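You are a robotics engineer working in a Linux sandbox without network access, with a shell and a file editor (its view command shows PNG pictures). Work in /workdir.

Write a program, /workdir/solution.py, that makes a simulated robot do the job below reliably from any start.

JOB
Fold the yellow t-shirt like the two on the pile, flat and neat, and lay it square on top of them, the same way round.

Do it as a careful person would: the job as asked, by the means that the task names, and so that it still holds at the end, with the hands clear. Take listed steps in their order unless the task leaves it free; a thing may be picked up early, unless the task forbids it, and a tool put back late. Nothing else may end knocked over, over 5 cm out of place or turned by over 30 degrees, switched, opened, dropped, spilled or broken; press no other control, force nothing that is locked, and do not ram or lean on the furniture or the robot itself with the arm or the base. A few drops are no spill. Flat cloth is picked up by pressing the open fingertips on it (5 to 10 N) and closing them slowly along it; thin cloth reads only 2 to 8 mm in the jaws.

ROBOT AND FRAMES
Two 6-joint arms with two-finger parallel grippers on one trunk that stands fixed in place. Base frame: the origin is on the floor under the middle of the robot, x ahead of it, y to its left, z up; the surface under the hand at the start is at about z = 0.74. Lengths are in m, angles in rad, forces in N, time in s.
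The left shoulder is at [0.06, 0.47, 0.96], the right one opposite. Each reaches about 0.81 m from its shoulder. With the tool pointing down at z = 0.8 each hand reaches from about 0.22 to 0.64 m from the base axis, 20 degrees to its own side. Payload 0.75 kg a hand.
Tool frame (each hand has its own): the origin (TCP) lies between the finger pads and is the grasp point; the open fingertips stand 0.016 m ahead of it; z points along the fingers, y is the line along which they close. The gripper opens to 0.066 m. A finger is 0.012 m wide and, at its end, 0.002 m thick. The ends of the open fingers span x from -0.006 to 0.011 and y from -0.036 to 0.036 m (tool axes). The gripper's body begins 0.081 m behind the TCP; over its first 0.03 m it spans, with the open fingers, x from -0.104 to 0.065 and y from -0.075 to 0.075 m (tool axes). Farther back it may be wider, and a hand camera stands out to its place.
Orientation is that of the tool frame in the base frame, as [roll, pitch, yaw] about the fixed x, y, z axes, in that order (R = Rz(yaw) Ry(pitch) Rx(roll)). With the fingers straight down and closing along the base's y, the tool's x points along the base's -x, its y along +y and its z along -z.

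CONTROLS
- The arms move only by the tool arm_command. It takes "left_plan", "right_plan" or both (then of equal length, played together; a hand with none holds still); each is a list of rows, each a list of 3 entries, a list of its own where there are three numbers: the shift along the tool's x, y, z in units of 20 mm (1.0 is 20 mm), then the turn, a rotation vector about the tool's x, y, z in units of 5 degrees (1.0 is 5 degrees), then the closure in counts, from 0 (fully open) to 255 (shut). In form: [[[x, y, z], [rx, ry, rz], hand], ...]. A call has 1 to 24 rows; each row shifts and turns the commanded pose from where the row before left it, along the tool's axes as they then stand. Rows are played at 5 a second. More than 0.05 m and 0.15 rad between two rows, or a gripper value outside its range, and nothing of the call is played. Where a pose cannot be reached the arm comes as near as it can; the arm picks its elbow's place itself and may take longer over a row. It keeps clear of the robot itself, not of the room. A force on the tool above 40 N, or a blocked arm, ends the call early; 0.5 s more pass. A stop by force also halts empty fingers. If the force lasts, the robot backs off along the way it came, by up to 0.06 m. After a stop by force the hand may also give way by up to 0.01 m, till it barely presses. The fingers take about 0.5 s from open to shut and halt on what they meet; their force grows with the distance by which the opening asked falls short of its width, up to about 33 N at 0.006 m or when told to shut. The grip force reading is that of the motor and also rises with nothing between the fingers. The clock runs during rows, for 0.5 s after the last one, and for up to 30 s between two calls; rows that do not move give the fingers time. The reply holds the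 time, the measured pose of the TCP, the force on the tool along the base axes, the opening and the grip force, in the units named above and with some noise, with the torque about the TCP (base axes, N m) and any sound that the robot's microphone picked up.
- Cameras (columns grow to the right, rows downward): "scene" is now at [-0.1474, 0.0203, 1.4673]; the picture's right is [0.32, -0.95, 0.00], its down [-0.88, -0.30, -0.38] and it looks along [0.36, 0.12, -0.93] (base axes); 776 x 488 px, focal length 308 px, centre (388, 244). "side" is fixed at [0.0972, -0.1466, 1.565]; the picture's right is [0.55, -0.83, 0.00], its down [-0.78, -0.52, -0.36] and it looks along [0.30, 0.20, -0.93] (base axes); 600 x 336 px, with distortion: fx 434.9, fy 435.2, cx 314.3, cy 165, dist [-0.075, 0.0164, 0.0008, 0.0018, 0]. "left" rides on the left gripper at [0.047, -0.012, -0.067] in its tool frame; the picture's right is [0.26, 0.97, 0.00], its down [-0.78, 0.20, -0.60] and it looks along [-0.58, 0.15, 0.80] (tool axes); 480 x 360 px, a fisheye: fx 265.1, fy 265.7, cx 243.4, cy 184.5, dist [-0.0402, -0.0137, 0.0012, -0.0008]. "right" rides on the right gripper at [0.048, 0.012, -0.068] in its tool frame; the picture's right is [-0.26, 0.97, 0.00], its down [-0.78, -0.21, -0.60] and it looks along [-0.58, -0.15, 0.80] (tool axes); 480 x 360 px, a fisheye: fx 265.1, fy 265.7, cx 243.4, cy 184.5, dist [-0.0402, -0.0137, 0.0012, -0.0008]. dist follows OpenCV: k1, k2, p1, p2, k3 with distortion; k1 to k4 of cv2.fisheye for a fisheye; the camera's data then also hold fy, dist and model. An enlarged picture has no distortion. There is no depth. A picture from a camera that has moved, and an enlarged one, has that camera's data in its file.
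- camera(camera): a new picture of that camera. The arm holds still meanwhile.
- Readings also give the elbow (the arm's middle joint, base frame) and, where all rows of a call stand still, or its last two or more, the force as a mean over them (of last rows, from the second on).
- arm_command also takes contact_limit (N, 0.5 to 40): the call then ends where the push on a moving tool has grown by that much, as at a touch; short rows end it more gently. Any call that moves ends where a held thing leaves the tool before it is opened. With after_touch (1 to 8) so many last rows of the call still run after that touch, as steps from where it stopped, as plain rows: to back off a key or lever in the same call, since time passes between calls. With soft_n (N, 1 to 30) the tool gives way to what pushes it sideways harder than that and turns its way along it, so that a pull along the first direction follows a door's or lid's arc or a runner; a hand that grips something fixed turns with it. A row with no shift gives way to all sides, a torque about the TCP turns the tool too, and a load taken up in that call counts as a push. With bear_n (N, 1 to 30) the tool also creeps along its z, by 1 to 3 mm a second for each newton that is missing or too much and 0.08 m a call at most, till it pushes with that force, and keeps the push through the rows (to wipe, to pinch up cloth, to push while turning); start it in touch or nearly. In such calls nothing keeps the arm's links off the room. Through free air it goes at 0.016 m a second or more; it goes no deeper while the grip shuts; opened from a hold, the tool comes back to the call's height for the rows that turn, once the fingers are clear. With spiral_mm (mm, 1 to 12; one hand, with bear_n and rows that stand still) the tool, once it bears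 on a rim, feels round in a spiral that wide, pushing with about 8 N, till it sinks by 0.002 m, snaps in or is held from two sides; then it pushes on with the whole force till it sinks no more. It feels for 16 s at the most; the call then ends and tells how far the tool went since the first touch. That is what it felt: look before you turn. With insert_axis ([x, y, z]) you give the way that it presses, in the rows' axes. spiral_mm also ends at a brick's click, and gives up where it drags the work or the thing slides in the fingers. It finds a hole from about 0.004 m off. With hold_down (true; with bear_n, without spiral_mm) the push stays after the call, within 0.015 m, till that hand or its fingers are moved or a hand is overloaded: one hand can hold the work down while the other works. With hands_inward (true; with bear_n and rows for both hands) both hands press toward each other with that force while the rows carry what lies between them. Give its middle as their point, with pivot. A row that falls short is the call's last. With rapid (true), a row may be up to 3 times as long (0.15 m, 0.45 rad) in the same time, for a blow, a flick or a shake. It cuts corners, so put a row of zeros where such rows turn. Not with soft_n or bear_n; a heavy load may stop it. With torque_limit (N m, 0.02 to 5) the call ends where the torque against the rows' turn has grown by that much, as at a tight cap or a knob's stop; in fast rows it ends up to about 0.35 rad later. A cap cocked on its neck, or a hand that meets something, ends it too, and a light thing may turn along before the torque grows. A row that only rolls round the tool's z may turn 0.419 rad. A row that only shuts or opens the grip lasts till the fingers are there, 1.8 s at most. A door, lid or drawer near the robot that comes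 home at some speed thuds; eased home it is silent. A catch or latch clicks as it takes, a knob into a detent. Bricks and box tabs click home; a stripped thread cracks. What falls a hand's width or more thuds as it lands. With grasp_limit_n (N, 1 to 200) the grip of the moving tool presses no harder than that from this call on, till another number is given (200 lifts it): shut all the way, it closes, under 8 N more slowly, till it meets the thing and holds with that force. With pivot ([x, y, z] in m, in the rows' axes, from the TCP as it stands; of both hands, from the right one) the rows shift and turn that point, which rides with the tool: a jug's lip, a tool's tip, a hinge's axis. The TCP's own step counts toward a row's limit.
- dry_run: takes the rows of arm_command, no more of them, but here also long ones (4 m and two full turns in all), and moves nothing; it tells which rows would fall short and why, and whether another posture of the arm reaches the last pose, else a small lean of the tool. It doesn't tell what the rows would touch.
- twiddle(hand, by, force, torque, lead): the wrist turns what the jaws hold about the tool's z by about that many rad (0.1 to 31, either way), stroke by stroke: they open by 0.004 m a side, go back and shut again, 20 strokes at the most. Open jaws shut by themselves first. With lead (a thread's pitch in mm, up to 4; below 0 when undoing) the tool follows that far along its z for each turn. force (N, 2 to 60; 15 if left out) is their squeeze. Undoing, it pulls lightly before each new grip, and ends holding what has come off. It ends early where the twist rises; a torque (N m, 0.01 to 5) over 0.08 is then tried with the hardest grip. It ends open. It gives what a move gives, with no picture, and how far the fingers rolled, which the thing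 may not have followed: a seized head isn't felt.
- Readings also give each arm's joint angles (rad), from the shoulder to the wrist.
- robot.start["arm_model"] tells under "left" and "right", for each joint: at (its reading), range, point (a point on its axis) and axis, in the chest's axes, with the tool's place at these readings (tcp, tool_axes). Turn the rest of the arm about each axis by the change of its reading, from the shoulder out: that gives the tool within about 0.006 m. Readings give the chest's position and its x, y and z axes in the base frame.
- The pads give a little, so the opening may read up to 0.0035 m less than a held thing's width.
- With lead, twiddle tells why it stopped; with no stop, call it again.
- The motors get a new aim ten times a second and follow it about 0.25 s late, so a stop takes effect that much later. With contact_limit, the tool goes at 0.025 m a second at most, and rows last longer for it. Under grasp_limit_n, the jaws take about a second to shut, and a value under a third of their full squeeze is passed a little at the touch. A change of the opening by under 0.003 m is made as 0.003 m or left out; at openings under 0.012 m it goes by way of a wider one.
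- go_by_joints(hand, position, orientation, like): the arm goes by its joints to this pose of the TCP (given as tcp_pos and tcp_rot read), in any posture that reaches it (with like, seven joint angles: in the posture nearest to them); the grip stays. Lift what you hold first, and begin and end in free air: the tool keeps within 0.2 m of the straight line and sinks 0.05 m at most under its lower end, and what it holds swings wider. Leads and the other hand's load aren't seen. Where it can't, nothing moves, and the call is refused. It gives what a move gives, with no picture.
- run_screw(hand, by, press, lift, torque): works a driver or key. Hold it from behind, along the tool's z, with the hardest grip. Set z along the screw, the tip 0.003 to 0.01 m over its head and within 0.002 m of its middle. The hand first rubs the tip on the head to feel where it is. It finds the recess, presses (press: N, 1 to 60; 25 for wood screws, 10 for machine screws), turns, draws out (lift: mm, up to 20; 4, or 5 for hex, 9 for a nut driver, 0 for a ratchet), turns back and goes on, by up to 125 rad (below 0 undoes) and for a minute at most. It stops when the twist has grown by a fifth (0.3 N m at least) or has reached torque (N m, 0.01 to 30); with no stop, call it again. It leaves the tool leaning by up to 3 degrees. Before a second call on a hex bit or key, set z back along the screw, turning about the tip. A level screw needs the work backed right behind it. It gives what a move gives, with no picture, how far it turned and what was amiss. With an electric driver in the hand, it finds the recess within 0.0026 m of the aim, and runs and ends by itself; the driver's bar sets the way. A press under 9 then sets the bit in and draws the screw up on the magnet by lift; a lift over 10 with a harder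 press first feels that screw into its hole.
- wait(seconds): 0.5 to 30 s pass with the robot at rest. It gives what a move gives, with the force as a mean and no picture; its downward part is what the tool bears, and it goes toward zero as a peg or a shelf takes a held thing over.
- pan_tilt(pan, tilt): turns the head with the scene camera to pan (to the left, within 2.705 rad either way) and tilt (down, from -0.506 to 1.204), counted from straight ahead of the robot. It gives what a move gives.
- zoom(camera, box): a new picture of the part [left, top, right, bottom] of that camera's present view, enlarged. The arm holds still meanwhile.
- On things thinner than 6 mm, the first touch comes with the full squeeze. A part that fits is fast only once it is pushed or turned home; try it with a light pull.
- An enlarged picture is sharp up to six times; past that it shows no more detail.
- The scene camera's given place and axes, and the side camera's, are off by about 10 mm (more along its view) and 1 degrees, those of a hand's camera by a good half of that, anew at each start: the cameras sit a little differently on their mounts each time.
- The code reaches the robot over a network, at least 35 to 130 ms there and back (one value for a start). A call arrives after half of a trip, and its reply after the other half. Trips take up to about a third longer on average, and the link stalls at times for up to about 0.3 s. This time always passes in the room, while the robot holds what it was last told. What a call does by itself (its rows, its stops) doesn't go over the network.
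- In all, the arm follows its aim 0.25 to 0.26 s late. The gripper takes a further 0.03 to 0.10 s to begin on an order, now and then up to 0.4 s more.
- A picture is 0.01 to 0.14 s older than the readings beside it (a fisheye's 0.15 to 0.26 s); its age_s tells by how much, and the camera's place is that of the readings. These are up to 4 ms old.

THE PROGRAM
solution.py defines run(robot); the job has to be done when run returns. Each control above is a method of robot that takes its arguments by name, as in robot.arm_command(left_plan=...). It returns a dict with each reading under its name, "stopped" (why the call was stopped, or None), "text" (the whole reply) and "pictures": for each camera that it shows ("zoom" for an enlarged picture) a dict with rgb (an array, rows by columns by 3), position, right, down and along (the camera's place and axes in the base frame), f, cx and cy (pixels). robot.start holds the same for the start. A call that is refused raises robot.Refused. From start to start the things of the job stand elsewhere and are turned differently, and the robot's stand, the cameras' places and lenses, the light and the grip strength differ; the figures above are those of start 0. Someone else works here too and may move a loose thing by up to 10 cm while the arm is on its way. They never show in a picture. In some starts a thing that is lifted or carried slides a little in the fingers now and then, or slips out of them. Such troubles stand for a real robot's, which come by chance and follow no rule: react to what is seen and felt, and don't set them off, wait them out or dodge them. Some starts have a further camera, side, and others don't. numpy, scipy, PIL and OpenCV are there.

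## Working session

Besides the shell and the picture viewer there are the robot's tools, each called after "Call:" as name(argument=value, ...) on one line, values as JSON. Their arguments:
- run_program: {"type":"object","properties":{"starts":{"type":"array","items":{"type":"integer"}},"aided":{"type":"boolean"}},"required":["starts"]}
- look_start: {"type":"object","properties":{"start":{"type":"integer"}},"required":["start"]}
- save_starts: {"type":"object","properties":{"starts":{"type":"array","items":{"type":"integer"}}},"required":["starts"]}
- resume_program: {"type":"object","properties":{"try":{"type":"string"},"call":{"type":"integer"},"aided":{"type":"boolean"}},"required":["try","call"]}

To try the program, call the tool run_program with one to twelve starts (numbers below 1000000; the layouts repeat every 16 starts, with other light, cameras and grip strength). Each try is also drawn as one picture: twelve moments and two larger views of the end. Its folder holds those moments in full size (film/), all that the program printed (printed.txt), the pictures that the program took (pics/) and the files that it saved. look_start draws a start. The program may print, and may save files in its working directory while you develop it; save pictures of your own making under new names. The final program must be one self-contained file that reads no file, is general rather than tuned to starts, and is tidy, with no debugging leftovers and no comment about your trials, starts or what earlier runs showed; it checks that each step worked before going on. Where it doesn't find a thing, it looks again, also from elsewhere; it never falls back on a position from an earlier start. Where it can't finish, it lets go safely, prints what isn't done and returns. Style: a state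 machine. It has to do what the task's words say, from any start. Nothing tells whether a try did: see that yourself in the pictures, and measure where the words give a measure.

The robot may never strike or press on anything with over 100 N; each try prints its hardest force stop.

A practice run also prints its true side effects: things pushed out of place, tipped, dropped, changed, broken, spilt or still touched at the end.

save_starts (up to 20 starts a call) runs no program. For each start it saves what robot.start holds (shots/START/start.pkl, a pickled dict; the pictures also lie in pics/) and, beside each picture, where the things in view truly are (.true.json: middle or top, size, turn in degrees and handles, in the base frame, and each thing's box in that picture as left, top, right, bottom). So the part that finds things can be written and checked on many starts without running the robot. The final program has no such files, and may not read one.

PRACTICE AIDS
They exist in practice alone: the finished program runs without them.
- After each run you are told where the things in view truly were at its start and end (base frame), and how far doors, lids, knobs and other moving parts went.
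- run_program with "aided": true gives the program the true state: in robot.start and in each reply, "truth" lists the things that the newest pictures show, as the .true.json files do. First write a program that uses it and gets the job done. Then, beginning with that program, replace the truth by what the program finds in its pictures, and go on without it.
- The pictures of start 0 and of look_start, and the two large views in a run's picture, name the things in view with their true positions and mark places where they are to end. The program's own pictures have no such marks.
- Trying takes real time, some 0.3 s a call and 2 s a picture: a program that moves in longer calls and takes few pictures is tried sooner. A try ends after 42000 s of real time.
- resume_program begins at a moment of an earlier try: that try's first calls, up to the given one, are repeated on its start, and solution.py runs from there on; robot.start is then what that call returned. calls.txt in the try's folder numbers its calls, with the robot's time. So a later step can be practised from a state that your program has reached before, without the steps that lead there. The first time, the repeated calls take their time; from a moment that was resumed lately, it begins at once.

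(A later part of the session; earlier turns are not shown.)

```bash
cd /workdir/dev/src; wc -l *; cat a_base.py b_camera.py
```

```text
  352 a_base.py
  107 b_camera.py
  122 c_scene.py
  190 d_shirt.py
  232 e_plan.py
  658 f_machine.py
   89 z_debug.py
 1750 total
"""Spread a crumpled t-shirt, fold it like the shirts on the pile and lay it on top of them.

The shirt is hung from two far ends till it falls open, and laid face up. Both hands then take it
along one of its two long creases and lay it down in a zigzag, which tucks both sides and sleeves
under. This strip is lifted by its middle, so that it hangs folded in half, and laid on the pile.
A pile that not both hands can reach is slid nearer first, and back at the end. Each step starts
from a new picture, and each result is measured before the next step begins.
"""
import contextlib
import functools
import itertools
from collections import namedtuple

import cv2
import numpy as np
from scipy import ndimage
from scipy.optimize import least_squares
from scipy.spatial import cKDTree
from scipy.spatial.transform import Rotation
from scipy.stats import siegelslopes

HANDS = ("left", "right")
UP = np.array([0.0, 0.0, 1.0])
TABLE_Z = 0.74
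PILE_HEIGHT, PACKET_HEIGHT = 0.04, 0.032     # of the two shirts on the pile, and of a freshly folded one

# The robot.
SHOULDER = {"left": np.array([0.06, 0.47, 0.96]), "right": np.array([0.06, -0.47, 0.96])}
UPPER_ARM, FOREARM = 0.3058, 0.300
LOWEST_UPPER_ARM = np.radians(9.7)
FINGERTIP = np.array([0.002, 0.0, 0.016])       # from the TCP, tool axes
WRIST = np.array([-0.002, 0.0, -0.2157])        # from the fingertip, tool axes
FULL_OPENING = 0.066
ANY_CLOTH, TWO_LAYERS, FOUR_LAYERS = 0.0006, 0.0025, 0.0052  # the least openings at which shut fingers hold so much
DECK_X, DECK_Z = 0.175, 0.84                    # front edge and top of the robot's own deck
STEEPEST_PITCH = 0.8
FARTHEST_ROLLS = (2.0, 2.85)                    # of the forearm and of the hand
FASTEST_BEND = 0.22                             # of an elbow in one row; faster, the shoulder lags and the hand dips
# Outer points of a hand, from the fingertip in tool axes.
HAND_HULL = np.array([[x, y * side, z] for side in (-1, 1) for x, y, z in (
    (0.018, 0.030, -0.040), (-0.018, 0.030, -0.040), (0.030, 0.045, -0.070), (-0.030, 0.045, -0.070),
    (0.035, 0.075, -0.097), (-0.035, 0.075, -0.097), (0.063, 0.020, -0.076), (0.040, 0.075, -0.130),
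    (-0.080, 0.025, -0.100), (-0.125, 0.025, -0.105), (-0.125, 0.025, -0.150), (-0.045, 0.040, -0.216),
    (0.045, 0.040, -0.216))])


class StepFailed(Exception):
    """A step did not work; the state machine lets go and looks again."""


class NotFound(StepFailed):
    """Something is not in view; the state machine looks again from another pose of the head."""


class OutOfReach(StepFailed):
    """The hands cannot both take the shirt; the state machine draws it nearer with one of them."""


class GiveUp(Exception):
    """Trying again would not help; the state machine ends, and this tells what is not done."""


# ---------------------------------------------------------------- geometry

def unit(v):
    v = np.asarray(v, float)
    return v / np.linalg.norm(v)


def heading(angle):
    return np.array([np.cos(angle), np.sin(angle)])


def angle_of(v):
    return np.arctan2(v[1], v[0])


def left_of(v):
    return np.array([-v[1], v[0]])


def wrap(angle, period=2 * np.pi):
    return (angle + period / 2) % period - period / 2


def at(xy, height):
    """The point that lies so high over a place on the table."""
    return np.array([xy[0], xy[1], TABLE_Z + height])


def depth_in(polygon, points):
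    """How far points lie inside a convex polygon (below zero: outside)."""
    edges = np.roll(polygon, -1, axis=0) - polygon
    normals = np.stack([-edges[:, 1], edges[:, 0]], 1) / np.linalg.norm(edges, axis=1)[:, None]
    if (polygon.mean(0) - polygon[0]) @ normals[0] < 0:
        normals = -normals
    return (np.asarray(points)[..., :2] @ normals.T - (polygon * normals).sum(1)).min(-1)


class Frame:
    """Axes on the table: v runs from a garment's collar toward its hem, u across it."""

    def __init__(self, origin, along):
        self.origin = np.asarray(origin, float)
        self.v = unit(along)
        self.u = left_of(self.v)

    def world(self, uv):
        return self.origin + np.asarray(uv, float) @ np.array([self.u, self.v])

    def local(self, xy):
        return (np.asarray(xy)[..., :2] - self.origin) @ np.array([self.u, self.v]).T


# ---------------------------------------------------------------- reach

def tool_rotation(yaw, pitch=0.0):
    """Fingers down, closing across the heading yaw, and pitched to point along that heading."""
    return Rotation.from_euler("ZY", [yaw, np.pi - pitch])


def azimuth(hand, point):
    return angle_of(np.asarray(point)[:2] - SHOULDER[hand][:2])


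def nearer_hand(xy):
    return HANDS[int(xy[1] < 0)]


def wrist_range(height):
    """How far from the shoulder's axis the wrist gets at a height over the shoulder."""
    straight = np.sqrt(np.maximum((UPPER_ARM + FOREARM - 0.005) ** 2 - height ** 2, 0))
    drop = np.maximum(UPPER_ARM * np.sin(LOWEST_UPPER_ARM) - height, 0)
    bent = UPPER_ARM * np.cos(LOWEST_UPPER_ARM) + np.sqrt(np.maximum(FOREARM ** 2 - drop ** 2, 0))
    return np.minimum(straight, bent)


def reach_margin(hand, tip, rot):
    wrist = tip + rot.apply(WRIST) - SHOULDER[hand]
    return wrist_range(wrist[..., 2]) - np.hypot(wrist[..., 0], wrist[..., 1])


def elbow_bend(hand, tip, rot):
    way = np.linalg.norm(tip + rot.apply(WRIST) - SHOULDER[hand])
    return 2 * np.arccos(min(way / (UPPER_ARM + FOREARM), 1.0))


def longest_tilt(height):
    """The tool's tilt that reaches farthest with the hand still clear of the table."""
    return np.interp(height, [0.0, 0.02, 0.06, 0.25], [STEEPEST_PITCH, 0.9, 1.1, 1.5])


def best_margin(hand, xy, height):
    """The reach to spare at places over the table when the tool tilts as far as it may."""
    tilt = longest_tilt(height)
    wrist_height = TABLE_Z + height - WRIST[2] * np.cos(tilt) - SHOULDER[hand][2]
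    limit = wrist_range(wrist_height) - WRIST[2] * np.sin(tilt)
    return limit - np.linalg.norm(np.asarray(xy) - SHOULDER[hand][:2], axis=-1)


def within_reach(hand, tip):
    """A point that lies a little beyond a hand's reach, drawn in toward its shoulder."""
    missing = np.clip(0.003 - best_margin(hand, tip[:2], tip[2] - TABLE_Z), 0.0, 0.03)
    return tip - np.r_[missing * heading(azimuth(hand, tip)), 0.0]


def leaned(hand, tip, rot):
    """The orientation nearest to rot in which the hand reaches tip."""
    if reach_margin(hand, tip, rot) >= 0:
        return rot
    tilt = longest_tilt(tip[2] - TABLE_Z)
    goal = np.r_[heading(azimuth(hand, tip)) * np.sin(tilt), -np.cos(tilt)]
    fingers = rot.apply(UP)
    turn = unit(np.cross(fingers, goal) + 1e-9) * np.arccos(np.clip(fingers @ goal, -1, 1))
    options = Rotation.from_rotvec(np.linspace(0, 1, 41)[:, None] * turn) * rot
    reached = np.flatnonzero(reach_margin(hand, tip, options) >= 0)
    if not len(reached):
        raise StepFailed(f"the {hand} hand cannot reach {np.round(tip, 3)}")
    return options[int(reached[0])]


def swung(hand, tip, rot):
    """The least turn of rot about the vertical with which the hand reaches tip, or comes nearest to it."""
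    turn = wrap(azimuth(hand, tip) - angle_of(rot.apply(UP)))
    options = Rotation.from_rotvec(np.linspace(0, turn, 41)[:, None] * UP) * rot
    return options[int(np.minimum(reach_margin(hand, tip, options), 0.002).argmax())]


def forearm_points(hand, tip, rot):
    """Points on the forearm's axis, from the wrist to the elbow, which stands upward."""
    wrist = tip + rot.apply(WRIST)
    way = wrist - SHOULDER[hand]
    along = (UPPER_ARM ** 2 - FOREARM ** 2 + way @ way) / (2 * np.linalg.norm(way))
    rise = np.sqrt(max(UPPER_ARM ** 2 - along ** 2, 0))
    elbow = SHOULDER[hand] + along * unit(way) + rise * unit(UP - way * way[2] / (way @ way))
    return np.linspace(wrist, elbow, 16)


def untwisted(hand, tip, rot):
    """rot, turned toward straight down as far as the two rolling joints of the wrist need to keep off their ends."""
    fingers = rot.apply(UP)
    turn = unit(np.cross(fingers, -UP) + 1e-9) * np.arccos(np.clip(-fingers[2], -1, 1))
    for share in np.linspace(0, 1, 31):
        option = Rotation.from_rotvec(share * turn) * rot
        wrist, *_, elbow = forearm_points(hand, tip, option)
        along, beside = unit(wrist - elbow), np.r_[left_of(heading(azimuth(hand, wrist))), 0.0]
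        bend = np.array([np.cross(beside, along), beside, along]) @ option.as_matrix()
        if abs(angle_of(bend[:, 2])) < FARTHEST_ROLLS[0] and abs(angle_of(-bend[2])) < FARTHEST_ROLLS[1]:
            return option
    return rot


def hand_points(tip, rot):
    return tip + rot.apply(HAND_HULL)


def depth_in_deck(points):
    return np.minimum(DECK_X + 0.018 - points[..., 0], DECK_Z + 0.015 - points[..., 2]).max(-1)


def feasible(hand, tip, rot):
    """The orientation nearest to rot in which the hand reaches tip and leans clear of the robot's deck."""
    for lean in np.arange(0, 1.1, 0.03):
        option = leaned(hand, tip, untwisted(hand, tip, Rotation.from_rotvec([0, lean, 0]) * rot))
        if depth_in_deck(hand_points(tip, option)) < 0:
            return option
    raise StepFailed(f"the {hand} hand would touch the robot's deck")


def hands_gap(first, second):
    """The free distance between two hands, each given as (tip, rot), along the line between them."""
    a, b = hand_points(*first), hand_points(*second)
    line = unit((b.mean(0) - a.mean(0)) * [1, 1, 0])
    return (b @ line).min() - (a @ line).max()


def forearms_gap(poses):
    """How near a forearm's axis comes to the other hand; poses maps both hands to (tip, rot)."""
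    return min(cKDTree(forearm_points(one, *poses[one])).query(hand_points(*poses[other]))[0].min()
               for one, other in (HANDS, HANDS[::-1]))


# ---------------------------------------------------------------- arms

Waypoint = namedtuple("Waypoint", "tip rot opening", defaults=(None, None, None))


class Arms:
    """Moves both hands through fingertip waypoints and keeps track of what they were told."""

    def __init__(self, robot):
        self.robot = robot
        self.reading = robot.start
        self.offset = {hand: np.zeros(3) for hand in HANDS}
        self.aim = {hand: self.measured(hand) for hand in HANDS}

    def shift_readings(self, offsets):
        """Takes into account that the fingertips truly lie beside where they are read."""
        for hand, offset in offsets.items():
            self.offset[hand] = self.offset[hand] + np.r_[offset, 0.0]
            self.aim[hand] = self.aim[hand]._replace(tip=self.aim[hand].tip + np.r_[offset, 0.0])

    def measured(self, hand):
        rot = Rotation.from_euler("xyz", self.reading[f"{hand}_tcp_rot"])
        tip = np.array(self.reading[f"{hand}_tcp_pos"]) + rot.apply(FINGERTIP) + self.offset[hand]
        return Waypoint(tip, rot, self.reading[f"{hand}_opening"])

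    def lag(self, hand):
        return self.measured(hand).tip - self.aim[hand].tip

    def height(self, hand):
        return self.measured(hand).tip[2] - TABLE_Z

    def holds(self, hand, least=ANY_CLOTH):
        return self.aim[hand].opening < 0.001 and self.measured(hand).opening > least

    def bearing(self, hand):
        """The force with which a sinking hand bears on what is under it, beyond the friction in its joints."""
        return self.reading[f"{hand}_ft_force"][2] - 4.0

    def span(self):
        return np.linalg.norm(self.measured("left").tip - self.measured("right").tip)

    def is_twisted(self, hand):
        """Whether the forearm has rolled far round, as it does where the wrist passes through straight."""
        return abs(self.reading[f"{hand}_joint angles"][4]) > 1.3

    def go_by_joints(self, hand, goal):
        """Takes an empty hand to a waypoint in the arm's usual posture, whatever a stop has made of its aim."""
        self.reading = self.robot.go_by_joints(
            hand=hand, position=(goal.tip - self.offset[hand] - goal.rot.apply(FINGERTIP)).tolist(),
            orientation=goal.rot.as_euler("xyz").tolist(), like=self.robot.start[f"{hand}_joint angles"])
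        self.aim[hand] = goal._replace(opening=self.aim[hand].opening)
        log("   by joints", hand, self.lag(hand), self.reading["stopped"], self.reading[f"{hand}_joint angles"])  #D

    def move(self, routes, speed=0.24):
        """Routes maps hands to equally many waypoints; what a waypoint leaves out is kept."""
        last = {hand: self.aim[hand] for hand in routes}
        steps = []
        for targets in zip(*routes.values()):
            goal = {hand: Waypoint(*(old if new is None else new for old, new in zip(last[hand], target)))
                    for hand, target in zip(routes, targets)}
            steps += self._between(last, goal, speed * 0.2)
            last = goal
        last = {hand: self.aim[hand] for hand in routes}
        rows = []
        for step in steps:
            goal = {}
            for hand, (tip, rot, opening) in step.items():
                tip = within_reach(hand, tip - self.offset[hand])
                goal[hand] = Waypoint(tip + self.offset[hand], feasible(hand, tip, rot), opening)
            bending = max(abs(elbow_bend(hand, *goal[hand][:2]) - elbow_bend(hand, *last[hand][:2])) for hand in goal)
            rows += self._between(last, goal, 0.0485, bending / FASTEST_BEND)
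            last = goal
        for first in range(0, len(rows), 24):
            self._play(rows[first:first + 24])

    @staticmethod
    def _between(start, goal, longest, fewest=1):
        turns = {hand: (start[hand].rot.inv() * goal[hand].rot).as_rotvec() for hand in goal}
        count = max(fewest, 1)
        for hand, turn in turns.items():
            way = np.linalg.norm(goal[hand].tip - start[hand].tip)
            angle = np.linalg.norm(turn)
            count = max(count, (way + 0.016 * angle) / 0.0495, way / longest - 1e-6, angle / 0.147)
        count = int(np.ceil(count))
        return [{hand: Waypoint(start[hand].tip + (goal[hand].tip - start[hand].tip) * share,
                                start[hand].rot * Rotation.from_rotvec(turn * share), goal[hand].opening)
                 for hand, turn in turns.items()} for share in np.arange(1, count + 1) / count]

    def _play(self, rows):
        plans = {}
        for hand in rows[0]:
            plan, old = [], self.aim[hand]
            for new in (row[hand] for row in rows):
                shift = new.tip - new.rot.apply(FINGERTIP) - old.tip + old.rot.apply(FINGERTIP)
                closure = np.clip(255 * (1 - new.opening / FULL_OPENING), 0, 255)
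                plan.append([(old.rot.inv().apply(shift) / 0.02).tolist(),
                             ((old.rot.inv() * new.rot).as_rotvec() / np.radians(5)).tolist(), int(closure)])
                old = new
            plans[f"{hand}_plan"] = plan
        self.reading = self.robot.arm_command(**plans)
        self.aim.update(rows[-1])
        log_move(self, rows)  #D
        missing = max(np.linalg.norm(self.lag(hand)) for hand in rows[0])
        if self.reading["stopped"] or "short by" in self.reading["text"] or missing > 0.05:
            log("   TEXT", [l for l in self.reading["text"].splitlines() if not l.startswith(("left", "right_", "right j", "chest", "head")) or "reach" in l])  #D
            for hand in rows[0]:
                reached = self.measured(hand)
                self.aim[hand] = reached if reached.opening > 0.009 else reached._replace(opening=self.aim[hand].opening)
            if self.reading["stopped"] or missing > 0.025:
                raise StepFailed(self.reading["stopped"] or "a hand fell short of its way")
# ---------------------------------------------------------------- camera

class View:
    """A picture with its camera, whose place and axes carry the correction found for them."""

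    def __init__(self, picture, correction=np.zeros(6)):
        self.picture = picture
        self.rgb = picture["rgb"]
        self.position = np.asarray(picture["position"]) + correction[:3]
        axes = np.array([picture["right"], picture["down"], picture["along"]], float)
        self.axes = Rotation.from_rotvec(correction[3:]).apply(axes)
        self.focal = picture["f"]
        self.centre = np.array([picture["cx"], picture["cy"]])

    def pixel(self, points):
        seen = (np.asarray(points) - self.position) @ self.axes.T
        return self.centre + self.focal * seen[..., :2] / seen[..., 2:]

    def pixels_per_metre(self, point):
        return self.focal / ((point - self.position) @ self.axes[2])

    def ray(self, pixels):
        return self.axes[2] + (np.asarray(pixels) - self.centre) / self.focal @ self.axes[:2]

    def place(self, pixels, height):
        """Where pixels lie on the level that is so high over the table."""
        ray = self.ray(pixels)
        return self.position[:2] + ray[..., :2] * (TABLE_Z + height - self.position[2]) / ray[..., 2:]

    def sample(self, points):
        """The colours at a grid of points; black where the picture does not reach."""
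        pixels = self.pixel(points).astype(np.float32)
        return cv2.remap(self.rgb, pixels[..., 0], pixels[..., 1], cv2.INTER_LINEAR)


class Plan:
    """A picture redrawn as seen from straight above, on one level over the table."""

    def __init__(self, view, centre, half, cell, height=0.005):
        self.view, self.centre, self.cell = view, np.asarray(centre, float), cell
        self.count = int(half / cell)
        steps = (self.count - np.arange(2 * self.count)) * cell
        self.xy = np.stack(np.meshgrid(centre[0] + steps, centre[1] + steps, indexing="ij"), -1)
        self.rgb = view.sample(np.dstack([self.xy, np.full(self.xy.shape[:2], TABLE_Z + height)]))

    def world(self, pixels):
        return self.centre + (self.count - np.asarray(pixels)[..., ::-1]) * self.cell

    def pixel(self, xy):
        return (self.count - (np.asarray(xy)[..., :2] - self.centre) / self.cell)[..., ::-1]

    def read(self, image, xy):
        column, row = np.moveaxis(self.pixel(xy), -1, 0)
        return ndimage.map_coordinates(image, [row, column], order=1, mode="nearest")

    def fill(self, polygon):
        mask = np.zeros(self.xy.shape[:2], np.uint8)
        return cv2.fillPoly(mask, [np.round(self.pixel(polygon)).astype(np.int32)], 1) > 0


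def find_fingertip(view, hand):
    """The pixel of the shut fingers' point, a dark wedge near where the hand is read; or None."""
    cell, reach, radius = 0.0005, 160, 50
    expected = view.pixel(hand.tip)
    ahead = unit(expected - view.pixel(hand.tip - 0.03 * hand.rot.apply(UP)))
    axes = np.array([ahead, left_of(ahead)]) * cell * view.pixels_per_metre(hand.tip)
    grid = np.stack(np.meshgrid(*[np.arange(-reach, reach + 1)] * 2), -1)
    pixels = (expected + grid @ axes).astype(np.float32)
    patch = cv2.remap(view.rgb, pixels[..., 0], pixels[..., 1], cv2.INTER_LINEAR, borderMode=cv2.BORDER_REPLICATE)
    bright = patch.max(2)
    dark = (bright < 0.55 * np.median(bright[:, reach:])).astype(np.uint8)
    outline = largest_contour(cv2.morphologyEx(dark, cv2.MORPH_OPEN, np.ones((3, 3), np.uint8)))
    if not len(outline):
        return None
    dark = cv2.fillPoly(np.zeros(dark.shape, np.float32), [outline], 1.0)
    x, y = np.meshgrid(*[np.arange(-radius, radius + 1)] * 2)
    distance, bearing = np.hypot(x, y), np.degrees(np.abs(np.arctan2(y, x)))
    inside, around = (distance <= radius) & (bearing > 160), (distance <= radius) & (bearing < 135)
    weights = (inside / inside.sum() - 3 * around / around.sum()) / (0.5 + distance / radius)
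    fit = cv2.filter2D(dark, -1, (weights / weights[inside].sum()).astype(np.float32))[radius:-radius, radius:-radius]
    if fit.max() < 0.75:
        return None
    best = max(grid[radius:-radius, radius:-radius][fit >= 0.75], key=lambda place: place[0])
    point = grid[(np.linalg.norm(grid - best, axis=-1) < radius) & (dark > 0)]
    return expected + (point[point[:, 0] >= point[:, 0].max() - 3].mean(0) - [1, 0]) @ axes


def solve_camera(sightings):
    """The camera's correction and each hand's own offset, from four or more sightings that agree; or None.

    A sighting is (hand, tip, picture, pixel).
    """
    def misfit(x, used):
        errors = []
        for hand, tip, picture, pixel in used:
            view = View(picture, x[:6])
            offset = x[6:8] if hand == "left" else x[8:]
            errors += list((view.pixel(tip + np.r_[offset, 0]) - pixel) / view.pixels_per_metre(tip) / 0.002)
        return np.r_[errors, x[:3] / 0.012, x[3:6] / 0.02, x[6:] / 0.004]

    for count in range(len(sightings), 3, -1):
        fit = min((least_squares(misfit, np.zeros(10), x_scale=0.01, args=(used,))
                   for used in itertools.combinations(sightings, count)), key=lambda fit: fit.cost)
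        log("   camera", count, fit.x, f"cost {fit.cost:.1f} worst {np.abs(fit.fun[:-10]).max() * 2:.1f} mm")  #D
        if np.abs(fit.fun[:-10]).max() < 2.5 and fit.cost < 20:
            return fit.x[:6], {"left": fit.x[6:8], "right": fit.x[8:]}
    return None
```

```bash
cd /workdir/dev/src; sed -n 1,340p f_machine.py
```

```text
# ---------------------------------------------------------------- the job

PARKED = {"left": Waypoint(at([0.24, 0.5], 0.27), tool_rotation(-0.7, 0.3)),
          "right": Waypoint(at([0.24, -0.5], 0.27), tool_rotation(0.7, 0.3))}
HEAD_POSES = ((0.0, 0.85), (0.0, 1.0), (-0.25, 0.9), (0.25, 0.9))
PRESS_FORCE, PRESS_DEPTHS = 12.0, (0.006, 0.011)  # how hard a pinching hand presses, and how far under the table it aims
RETRY_ROLLS = (0.0, 0.06, -0.06, 0.11)          # a pinch misses where the hand leans, so that one finger stays in the air
SLEEVE_SPAN = 0.39
PILE_ROOM = 0.025                               # that the fingers need beside the pile
STRIP_WIDTHS = (0.144, 0.182)                   # between which a good strip's width lies
# How far the hands pitch inward for a strip's width: that keeps its tucked sides from swinging out.
TOE_IN = ((0.147, 0.17), (0.15, 0.6))
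SIZE_TOLERANCE, STICKING_TOLERANCE = 0.025, 0.015
MOST_FAILURES, MOST_OPENINGS, MOST_TUCKS, MOST_PUSHES = 8, 10, 3, 3


def letting_go(tip, way, sweep=0.025, opening=0.022):
    """Waypoints that open the fingers a little, stroke the pinched edge flat along way, and rise."""
    return [Waypoint(tip + np.r_[way * sweep * share, rise], None, opening)
            for share, rise in ((0.15, 0.0), (0.45, 0.0), (0.8, 0.0), (1.0, 0.01), (1.0, 0.04), (1.0, 0.08))]


class Folder:
    """The state machine: each state is a method that returns the next one."""

    def __init__(self, robot):
        self.robot = robot
        self.arms = Arms(robot)
        self.head_poses, self.choices = itertools.cycle(HEAD_POSES), itertools.cycle((max, min))
        self.overview = self.correction = self.table = None
        self.pile = self.shift = self.home = None   # the pile, how it is to be slid, and where it stood before
        self.shirt = self.frame = self.collar = self.open_sides = self.ends = self.width = None
        self.spot = self.span = self.side = self.rots = None    # how the hands lay what they hold
        self.lookout = self.assess              # the state that looks again after a failure
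        self.failures = self.openings = self.tucks = self.pushes = 0
        self.seemed_moved = self.was_drawn_out = self.is_stacked = False
        self.undone = "the shirt is not folded"

    # ------------------------------------------------------------ looking

    def zoom(self, corners):
        """An enlarged picture that holds these points."""
        view = View(self.overview, self.correction)
        pixels = view.pixel(corners)
        limit = np.array(view.rgb.shape[1::-1]) - 1
        box = np.r_[np.clip(pixels.min(0), 0, limit - 20), np.clip(pixels.max(0), 20, limit)]
        picture = self.robot.zoom(camera="scene", box=[int(edge) for edge in box])["pictures"]["zoom"]
        return View(picture, self.correction)

    def zoom_on(self, centre, half, height=0.0):
        return self.zoom([at(centre + half * np.array([i, j]), height) for i in (-1, 1) for j in (-1, 1)])

    def zoom_on_table(self):
        return self.zoom([at([x, y], 0.0) for x, y in ((0.35, 0.66), (0.35, -0.66), (0.12, 0.0), (1.0, 0.0))])

    def park(self, hands=HANDS, opening=0.032):
        tips = {hand: self.arms.aim[hand].tip for hand in hands}
        for hand in filter(self.arms.is_twisted, hands):
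            self.lift(max(tips[hand][2] - TABLE_Z, 0.17), [hand])
            self.arms.go_by_joints(hand, PARKED[hand])
            tips[hand] = PARKED[hand].tip
        self.arms.move({hand: [Waypoint(at(tip, max(tip[2] - TABLE_Z, 0.1))), PARKED[hand]._replace(opening=opening)]
                        for hand, tip in tips.items()})

    def pile_in(self, wide):
        rough = find_pile(wide, [0.5, 0.0], 0.65, 0.003)
        return rough and find_pile(self.zoom_on(rough.frame.origin, 0.16, 0.03), rough.frame.origin, 0.17, 0.00125)

    def see_pile(self, wide):
        pile = self.pile_in(wide)
        if not pile:
            raise NotFound("the pile is not in view")
        self.pile, self.shift = pile, fetching_shift(self.table, pile)

    def look(self, height=0.004):
        """Takes the hands out of the way and finds the shirt anew."""
        self.park()
        wide = self.zoom_on_table()
        outline = Shirt(Plan(wide, [0.5, 0.0], 0.65, 0.004, height)).outline
        centre, half = (outline.min(0) + outline.max(0)) / 2, np.ptp(outline, axis=0).max() / 2 + 0.05
        self.shirt = Shirt(Plan(self.zoom_on(centre, half - 0.02, height), centre, half, 0.00125, height))
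        show(self)  #D
        return wide

    def see_packet(self):
        """The folded shirt as it lies on the pile."""
        self.look(PILE_HEIGHT + PACKET_HEIGHT / 2)
        return Box(true_outline(self.shirt.plan, self.shirt.outline, PACKET_HEIGHT), self.pile.frame.v)

    def sight_fingertips(self, wide, clearance, x, half):
        """Shows both shut hands to the camera against bare table, near x and half to each side."""
        middles = np.array([[x + dx, y] for dx in np.arange(0, 0.11, 0.02) for y in (0.03, 0.07, -0.02, -0.07, -0.12)])
        tips = np.array([[at(middle + [0, side * half], 0.12) for side in SIDES] for middle in middles])
        bare = np.minimum(clearance(wide.place(wide.pixel(tips), 0.0)).min(1), 0.06)
        reach = np.min([best_margin(hand, tips[:, i, :2], 0.0) for i, hand in enumerate(HANDS)], 0)
        tips = tips[(bare + np.minimum(reach - 0.02, 0) * 10).argmax()]
        self.arms.move({hand: [Waypoint(tip, tool_rotation(-side * 1.25, 0.6), 0.0)]
                        for hand, side, tip in zip(HANDS, SIDES, tips)})
        view = self.zoom_on(tips.mean(0)[:2], half + 0.1, 0.12)
        pixels = {hand: find_fingertip(view, self.arms.measured(hand)) for hand in HANDS}
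        return [(hand, self.arms.measured(hand).tip, view.picture, pixel)
                for hand, pixel in pixels.items() if pixel is not None]

    # ------------------------------------------------------------ handling

    def for_both(self, grips):
        """Two grips, each given to the hand that is better placed for it."""
        choices = [dict(zip(HANDS, order)) for order in (grips, grips[::-1])]
        choices = [c for c in choices if (c["left"].meet - c["right"].meet)[1] > -0.03]
        rated = [(choose_postures(choice, self.pile), choice) for choice in choices]
        rated = [(cost_of(postures.values()), choice) for postures, choice in rated if postures]
        if not rated:
            raise OutOfReach("the shirt lies out of reach")
        return min(rated, key=lambda item: item[0])[1]

    def pinch(self, grips):
        """Pinches up the cloth, after a last look that it still lies there."""
        chosen = choose_postures(grips, self.pile)
        if not chosen:
            raise OutOfReach("the shirt lies out of reach")
        log("   pinch", *[f"{h} meet {grips[h].meet} place {p.place} cost {p.cost:.2f} fingers {p.rot.apply(UP)} y {p.rot.apply([0, 1, 0])}" for h, p in chosen.items()])  #D
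        self.arms.move({hand: [Waypoint(at(place, 0.09), rot, grips[hand].width), Waypoint(at(place, 0.045), rot)]
                        for hand, (_, place, rot) in chosen.items()})
        centre, half = self.shirt.plan.centre, self.shirt.plan.count * self.shirt.plan.cell
        self.seemed_moved = not self.seemed_moved and self.shirt.has_moved(
            Plan(self.zoom_on(centre, half), centre, half, 0.002, 0.004))
        if self.seemed_moved:
            raise StepFailed("the shirt seems to have been moved")
        drift = {hand: 0.7 * self.arms.lag(hand)[:2] for hand in grips}
        strokes = {}
        for retry, roll in enumerate(RETRY_ROLLS):
            shifts = {hand: retry * grip.step - drift[hand] for hand, grip in grips.items()
                      if not self.arms.holds(hand, grip.least)}
            if not shifts:
                break
            if retry:
                log("   RETRY", list(shifts))  #D
                turns = {hand: Rotation.from_rotvec(np.r_[left_of(grips[hand].across), 0.0] * roll) for hand in shifts}
                self.press({hand: strokes[hand][::-1] for hand in shifts}, 0.016)
                self.arms.move({hand: [Waypoint(None, turns[hand] * chosen[hand].rot, grips[hand].width)] for hand in shifts})
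            self.touch_down({hand: at(chosen[hand].place + shift, grips[hand].width / 2 * np.sin(grips[hand].roll))
                             for hand, shift in shifts.items()})
            log("   roll", *[f"{h} {np.degrees(self.arms.measured(h).rot.apply([0, 1, 0])[2] * np.sign(self.arms.measured(h).rot.apply([0, 1, 0])[:2] @ grips[h].across)):.1f} T{self.arms.reading[h + '_ft_torque']}" for h in shifts])  #D
            strokes = {hand: self.shutting(hand, grips[hand].meet + shift, grips[hand].roll) for hand, shift in shifts.items()}
            self.press(strokes, 0.03)
        self.check_hold(grips)

    def touch_down(self, tips):
        """Lowers open fingers in small steps until each hand bears on the table; farther where it hangs over its aim."""
        arms = self.arms
        for rises in ((0.02, 0.012, 0.007), (0.002,), (-0.002,), (-0.007,), (-0.012,), (-0.017,)):
            with contextlib.suppress(StepFailed):
                arms.move({hand: [Waypoint(tip + rise * UP) for rise in rises] for hand, tip in tips.items()})
            tips = {hand: tip for hand, tip in tips.items()
                    if rises[-1] > 0 and arms.lag(hand)[2] < 0.009 and arms.bearing(hand) < 9
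                    or arms.height(hand) > 0.01 and arms.bearing(hand) < 3.5}

    def shutting(self, hand, meet, roll):
        """Waypoints that press the fingertips down, the less far the stiffer the arm, and shut them toward meet."""
        start, _, opening = self.arms.aim[hand]
        lag, bearing = self.arms.lag(hand)[2], self.arms.bearing(hand)
        depth = np.clip(PRESS_FORCE * max(lag, 0.003) / max(bearing, 1), *PRESS_DEPTHS)
        level = self.arms.height(hand) - max(depth, lag + 0.001 * (6 - max(bearing, 0)))
        sinking = opening / 2 * np.sin(roll) - 0.003
        log(f"   depth {hand} {depth:.4f} {self.arms.height(hand) - level:.4f}")  #D
        return [Waypoint(at(start[:2] + (meet - start[:2]) * share, level - sinking * share), None, opening * (1 - share))
                for share in (0.0, 0.0, 0.0, 0.2, 0.4, 0.6, 0.8, 1.0)]

    def press(self, strokes, height):
        """Plays strokes along the table and rises; where the force gets too high, the rest is played more lightly."""
        for relief in (0.0, 0.003, 0.006):
            with contextlib.suppress(StepFailed):
                return self.arms.move({hand: [point._replace(tip=point.tip + relief * UP) for point in stroke]
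                                       + [Waypoint(at(stroke[-1].tip, height))] for hand, stroke in strokes.items()})
            done = min(np.argmin([abs(point.opening - self.arms.measured(hand).opening) for point in stroke])
                       for hand, stroke in strokes.items())
            strokes = {hand: stroke[done:] for hand, stroke in strokes.items()}
        raise StepFailed("the fingers could not be pressed on the cloth")

    def check_hold(self, hands=HANDS):
        for hand in hands:
            if not self.arms.holds(hand):
                raise StepFailed(f"the {hand} hand holds no cloth")

    def lift(self, height, hands=HANDS):
        self.arms.move({hand: [Waypoint(at(self.arms.aim[hand].tip, height))] for hand in hands})

    def let_go(self, ways, **how):
        self.arms.move({hand: letting_go(self.arms.aim[hand].tip, way, **how) for hand, way in ways.items()})

    def carry(self, path, hands=HANDS):
        """The hands, their span apart across the spot's axis, go through (v, height) along it."""
        spot, routes = self.spot, {}
        for (hand, side), own in zip(sides_for(spot.v).items(), SIDES):
            rot = tool_rotation(angle_of(-side * spot.u) + own * 0.17, 0.35)
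            routes[hand] = [Waypoint(at(spot.world([side * self.span / 2, v]), height), rot) for v, height in path]
        self.arms.move({hand: routes[hand] for hand in hands})

    def along_crease(self, path, speed=0.24):
        """The hands at the crease's ends go through (u, height), each given for both or for each of them."""
        routes = {}
        for i, (hand, end) in enumerate(zip(self.rots, (-1, 1))):
            v = CREASE_MIDDLE + end * self.span / 2
            own = [[np.broadcast_to(value, 2)[i] for value in point] for point in path]
            routes[hand] = [Waypoint(at(self.spot.world([self.side * u, v]), height), self.rots[hand]) for u, height in own]
        self.arms.move(routes, speed)
        self.check_hold()

    def let_go_crease(self):
        self.let_go({hand: unit(end * self.spot.v + 1.5 * self.side * self.spot.u) for hand, end in zip(self.rots, (-1, 1))})

    def hold_fold(self, frame, path, speed=0.24, slope=0.0):
        """The hands at the fold go through (v, height) in a frame; slope is how much too high the left one runs."""
        turn = Rotation.from_rotvec(UP * wrap(angle_of(frame.v) - angle_of(self.frame.v)))
        routes = {}
        for (hand, side), own in zip(sides_for(frame.v).items(), SIDES):
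            tips = [at(frame.world([side * self.span / 2, v]), height - own * slope / 2) for v, height in path]
            routes[hand] = [Waypoint(tip, swung(hand, tip, turn * self.rots[hand])) for tip in tips]
        self.arms.move(routes, speed)

    def push_pile(self, goal):
        """Slides the pile sideways to a goal frame with the open fingertips of the nearer hand, low on its side."""
        frame = self.pile.frame
        side = np.sign(frame.local(goal.origin)[0])
        hand = nearer_hand(frame.origin)

        def beside(frame, gap, height):
            return at(frame.world([-side * (self.pile.size[0] / 2 + 0.004 + gap), 0.0]), height)

        ahead = azimuth(hand, beside(frame, 0.0, 0.0))
        halfway = tool_rotation(ahead + wrap(angle_of(side * frame.u) - ahead) / 2, 0.5)
        first, last = (tool_rotation(angle_of(side * each.u), 0.5) for each in (frame, goal))
        self.pushes += 1
        self.arms.move({hand: [Waypoint(beside(frame, 0.05, 0.2), halfway, 0.06), Waypoint(beside(frame, 0.05, 0.11), first),
                               Waypoint(beside(frame, 0.05, 0.02))]})
        self.arms.move({hand: [Waypoint(beside(frame, 0.04, 0.007))] + [Waypoint(beside(goal, 0.0, 0.007), last)] * 2}, 0.08)
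        self.arms.move({hand: [Waypoint(beside(goal, 0.04, 0.025)), Waypoint(beside(goal, 0.05, 0.11)),
                               Waypoint(beside(goal, 0.05, 0.2), halfway)]})
        self.pile.frame = goal

    # ------------------------------------------------------------ states: opening the shirt

    def survey(self):
        """Finds the table, then sets the camera right by where it sees the fingertips."""
        pan, tilt = next(self.head_poses)
        self.robot.pan_tilt(pan=pan, tilt=tilt)
        self.park(opening=0.0)
        self.overview = self.robot.camera(camera="scene")["pictures"]["scene"]
        self.correction = np.zeros(6)
        wide = self.zoom_on_table()
        plan = Plan(wide, [0.5, 0.0], 0.65, 0.004, 0.0)
        pile = find_pile(wide, [0.5, 0.0], 0.65, 0.003)
        if not pile:
            raise NotFound("the pile is not in view")
        table = find_table(plan, pile.frame.origin)
        room = plan.cell * ndimage.distance_transform_edt(plan.fill(table) & (yellow_mask(plan) + blue_mask(plan) == 0))
        sightings = []
        for x, half in ((0.52, 0.11), (0.36, 0.13), (0.45, 0.09), (0.3, 0.1)):
            sightings += self.sight_fingertips(wide, lambda xy: plan.read(room, xy), x, half)
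            solution = solve_camera(sightings)
            if solution:
                self.correction, offsets = solution
                self.arms.shift_readings(offsets)
                corners = wide.pixel([at(corner, 0.0) for corner in table])
                self.table = View(wide.picture, self.correction).place(corners, 0.0)
                return self.lookout
        raise NotFound("the fingertips were not seen clearly")

    def assess(self):
        """Sees whether the shirt lies open and face up, with its hem and collar free."""
        self.see_pile(self.look())
        hem = self.shirt.match(HEM_PATTERN)
        log(f"   hem {hem.score:.2f} area {self.shirt.area:.3f} print", self.shirt.shows_print, "frame", hem.frame.origin, hem.frame.v)  #D
        self.frame = hem.frame if hem.score > 0.7 and self.shirt.area > 0.048 else None
        if self.frame:
            collar = self.shirt.collar(hem.frame)
            log(f"   collar {collar.score:.4f} at", hem.frame.local(collar.frame.origin), collar.frame.v)  #D
            self.collar, self.open_sides = collar.frame, SIDES
            if collar.score > 0.005 and self.shirt.shows_print and self.shirt.area > 0.06:
                return self.hang_by_crease
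        return self.choose_opening

    def choose_opening(self):
        """Chooses where to take a shirt that does not lie open."""
        self.openings += 1
        if self.openings > MOST_OPENINGS:
            raise GiveUp("the shirt could not be spread flat, so it is not folded")
        self.ends = self.shirt.sleeve_ends(self.frame)
        if self.frame and not (self.ends and self.shirt.shows_print):
            return self.hang_by_hem
        if not self.ends:
            self.ends = self.shirt.neighbouring_corners(next(self.choices)) if self.was_drawn_out else self.shirt.limb_ends()
        self.was_drawn_out = False
        return self.hang_by_ends if self.ends else self.open_heap

    def open_heap(self):
        """Takes the shirt by its two far ends; of the nearer one, which is seen better, it takes less."""
        ends = self.shirt.far_ends()
        if depth_in(self.pile.corners(PILE_ROOM), [end for end, _ in ends]).max() > 0:
            return self.draw_off_pile
        self.pinch(self.for_both([end_grip(end, out, depth) for (end, out), depth in zip(ends, (0.01, 0.015))]))
        return self.spread

    def draw_off_pile(self):
        """Drags a heap by its free end until the fingers have room between its other end and the pile."""
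        end, out = max(self.shirt.far_ends(), key=lambda item: np.linalg.norm(item[0] - self.pile.frame.origin))
        hand, way = nearer_hand(end), unit(end - self.pile.frame.origin)
        self.pinch({hand: end_grip(end, out, 0.01)})
        self.arms.move({hand: [Waypoint(at(end + 0.08 * way, 0.02))]}, 0.12)
        self.let_go({hand: way})
        return self.assess

    def hang_by_ends(self):
        """Takes the shirt by the ends of its sleeves, or by two other corners that lie free."""
        self.pinch(self.for_both([edge_grip(end, self.shirt.way_out(end), 0.022) for end in self.ends]))
        return self.spread

    def spread(self):
        """Draws the hands apart in the air; where the shirt is taut too soon, slack lets it fall open."""
        self.spot = opening_spot(self.table, self.pile, SLEEVE_SPAN)
        log("   spot", self.spot.origin, self.spot.v)  #D
        self.span = np.clip(self.arms.span(), 0.24, SLEEVE_SPAN)
        self.lift(0.13)
        for _ in range(3):
            self.carry([(-0.25, 0.3), (-0.25, 0.34)])
            while self.span < SLEEVE_SPAN and self.arms.span() > self.span - 0.02:
                self.span = min(self.span + (0.03 if self.arms.span() > self.span - 0.01 else 0.015), SLEEVE_SPAN)
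                self.carry([(-0.25, 0.34)])
            keep(self.zoom_on(self.spot.world([0, -0.25]), 0.25, 0.25).rgb, "hang"); log("   span", self.arms.span(), self.span)  #D
            self.check_hold()
            if self.arms.span() > SLEEVE_SPAN - 0.025:
                return self.lay_open
            self.span = 0.24
            self.carry([(-0.25, 0.4), (-0.2, 0.33), (-0.25, 0.4)])
        return self.recover

    def lay_open(self):
        """Lays the hanging shirt on its back, its collar away from the robot."""
        self.carry(LAY_OPEN)
        self.let_go({"left": self.spot.u, "right": -self.spot.u})
```

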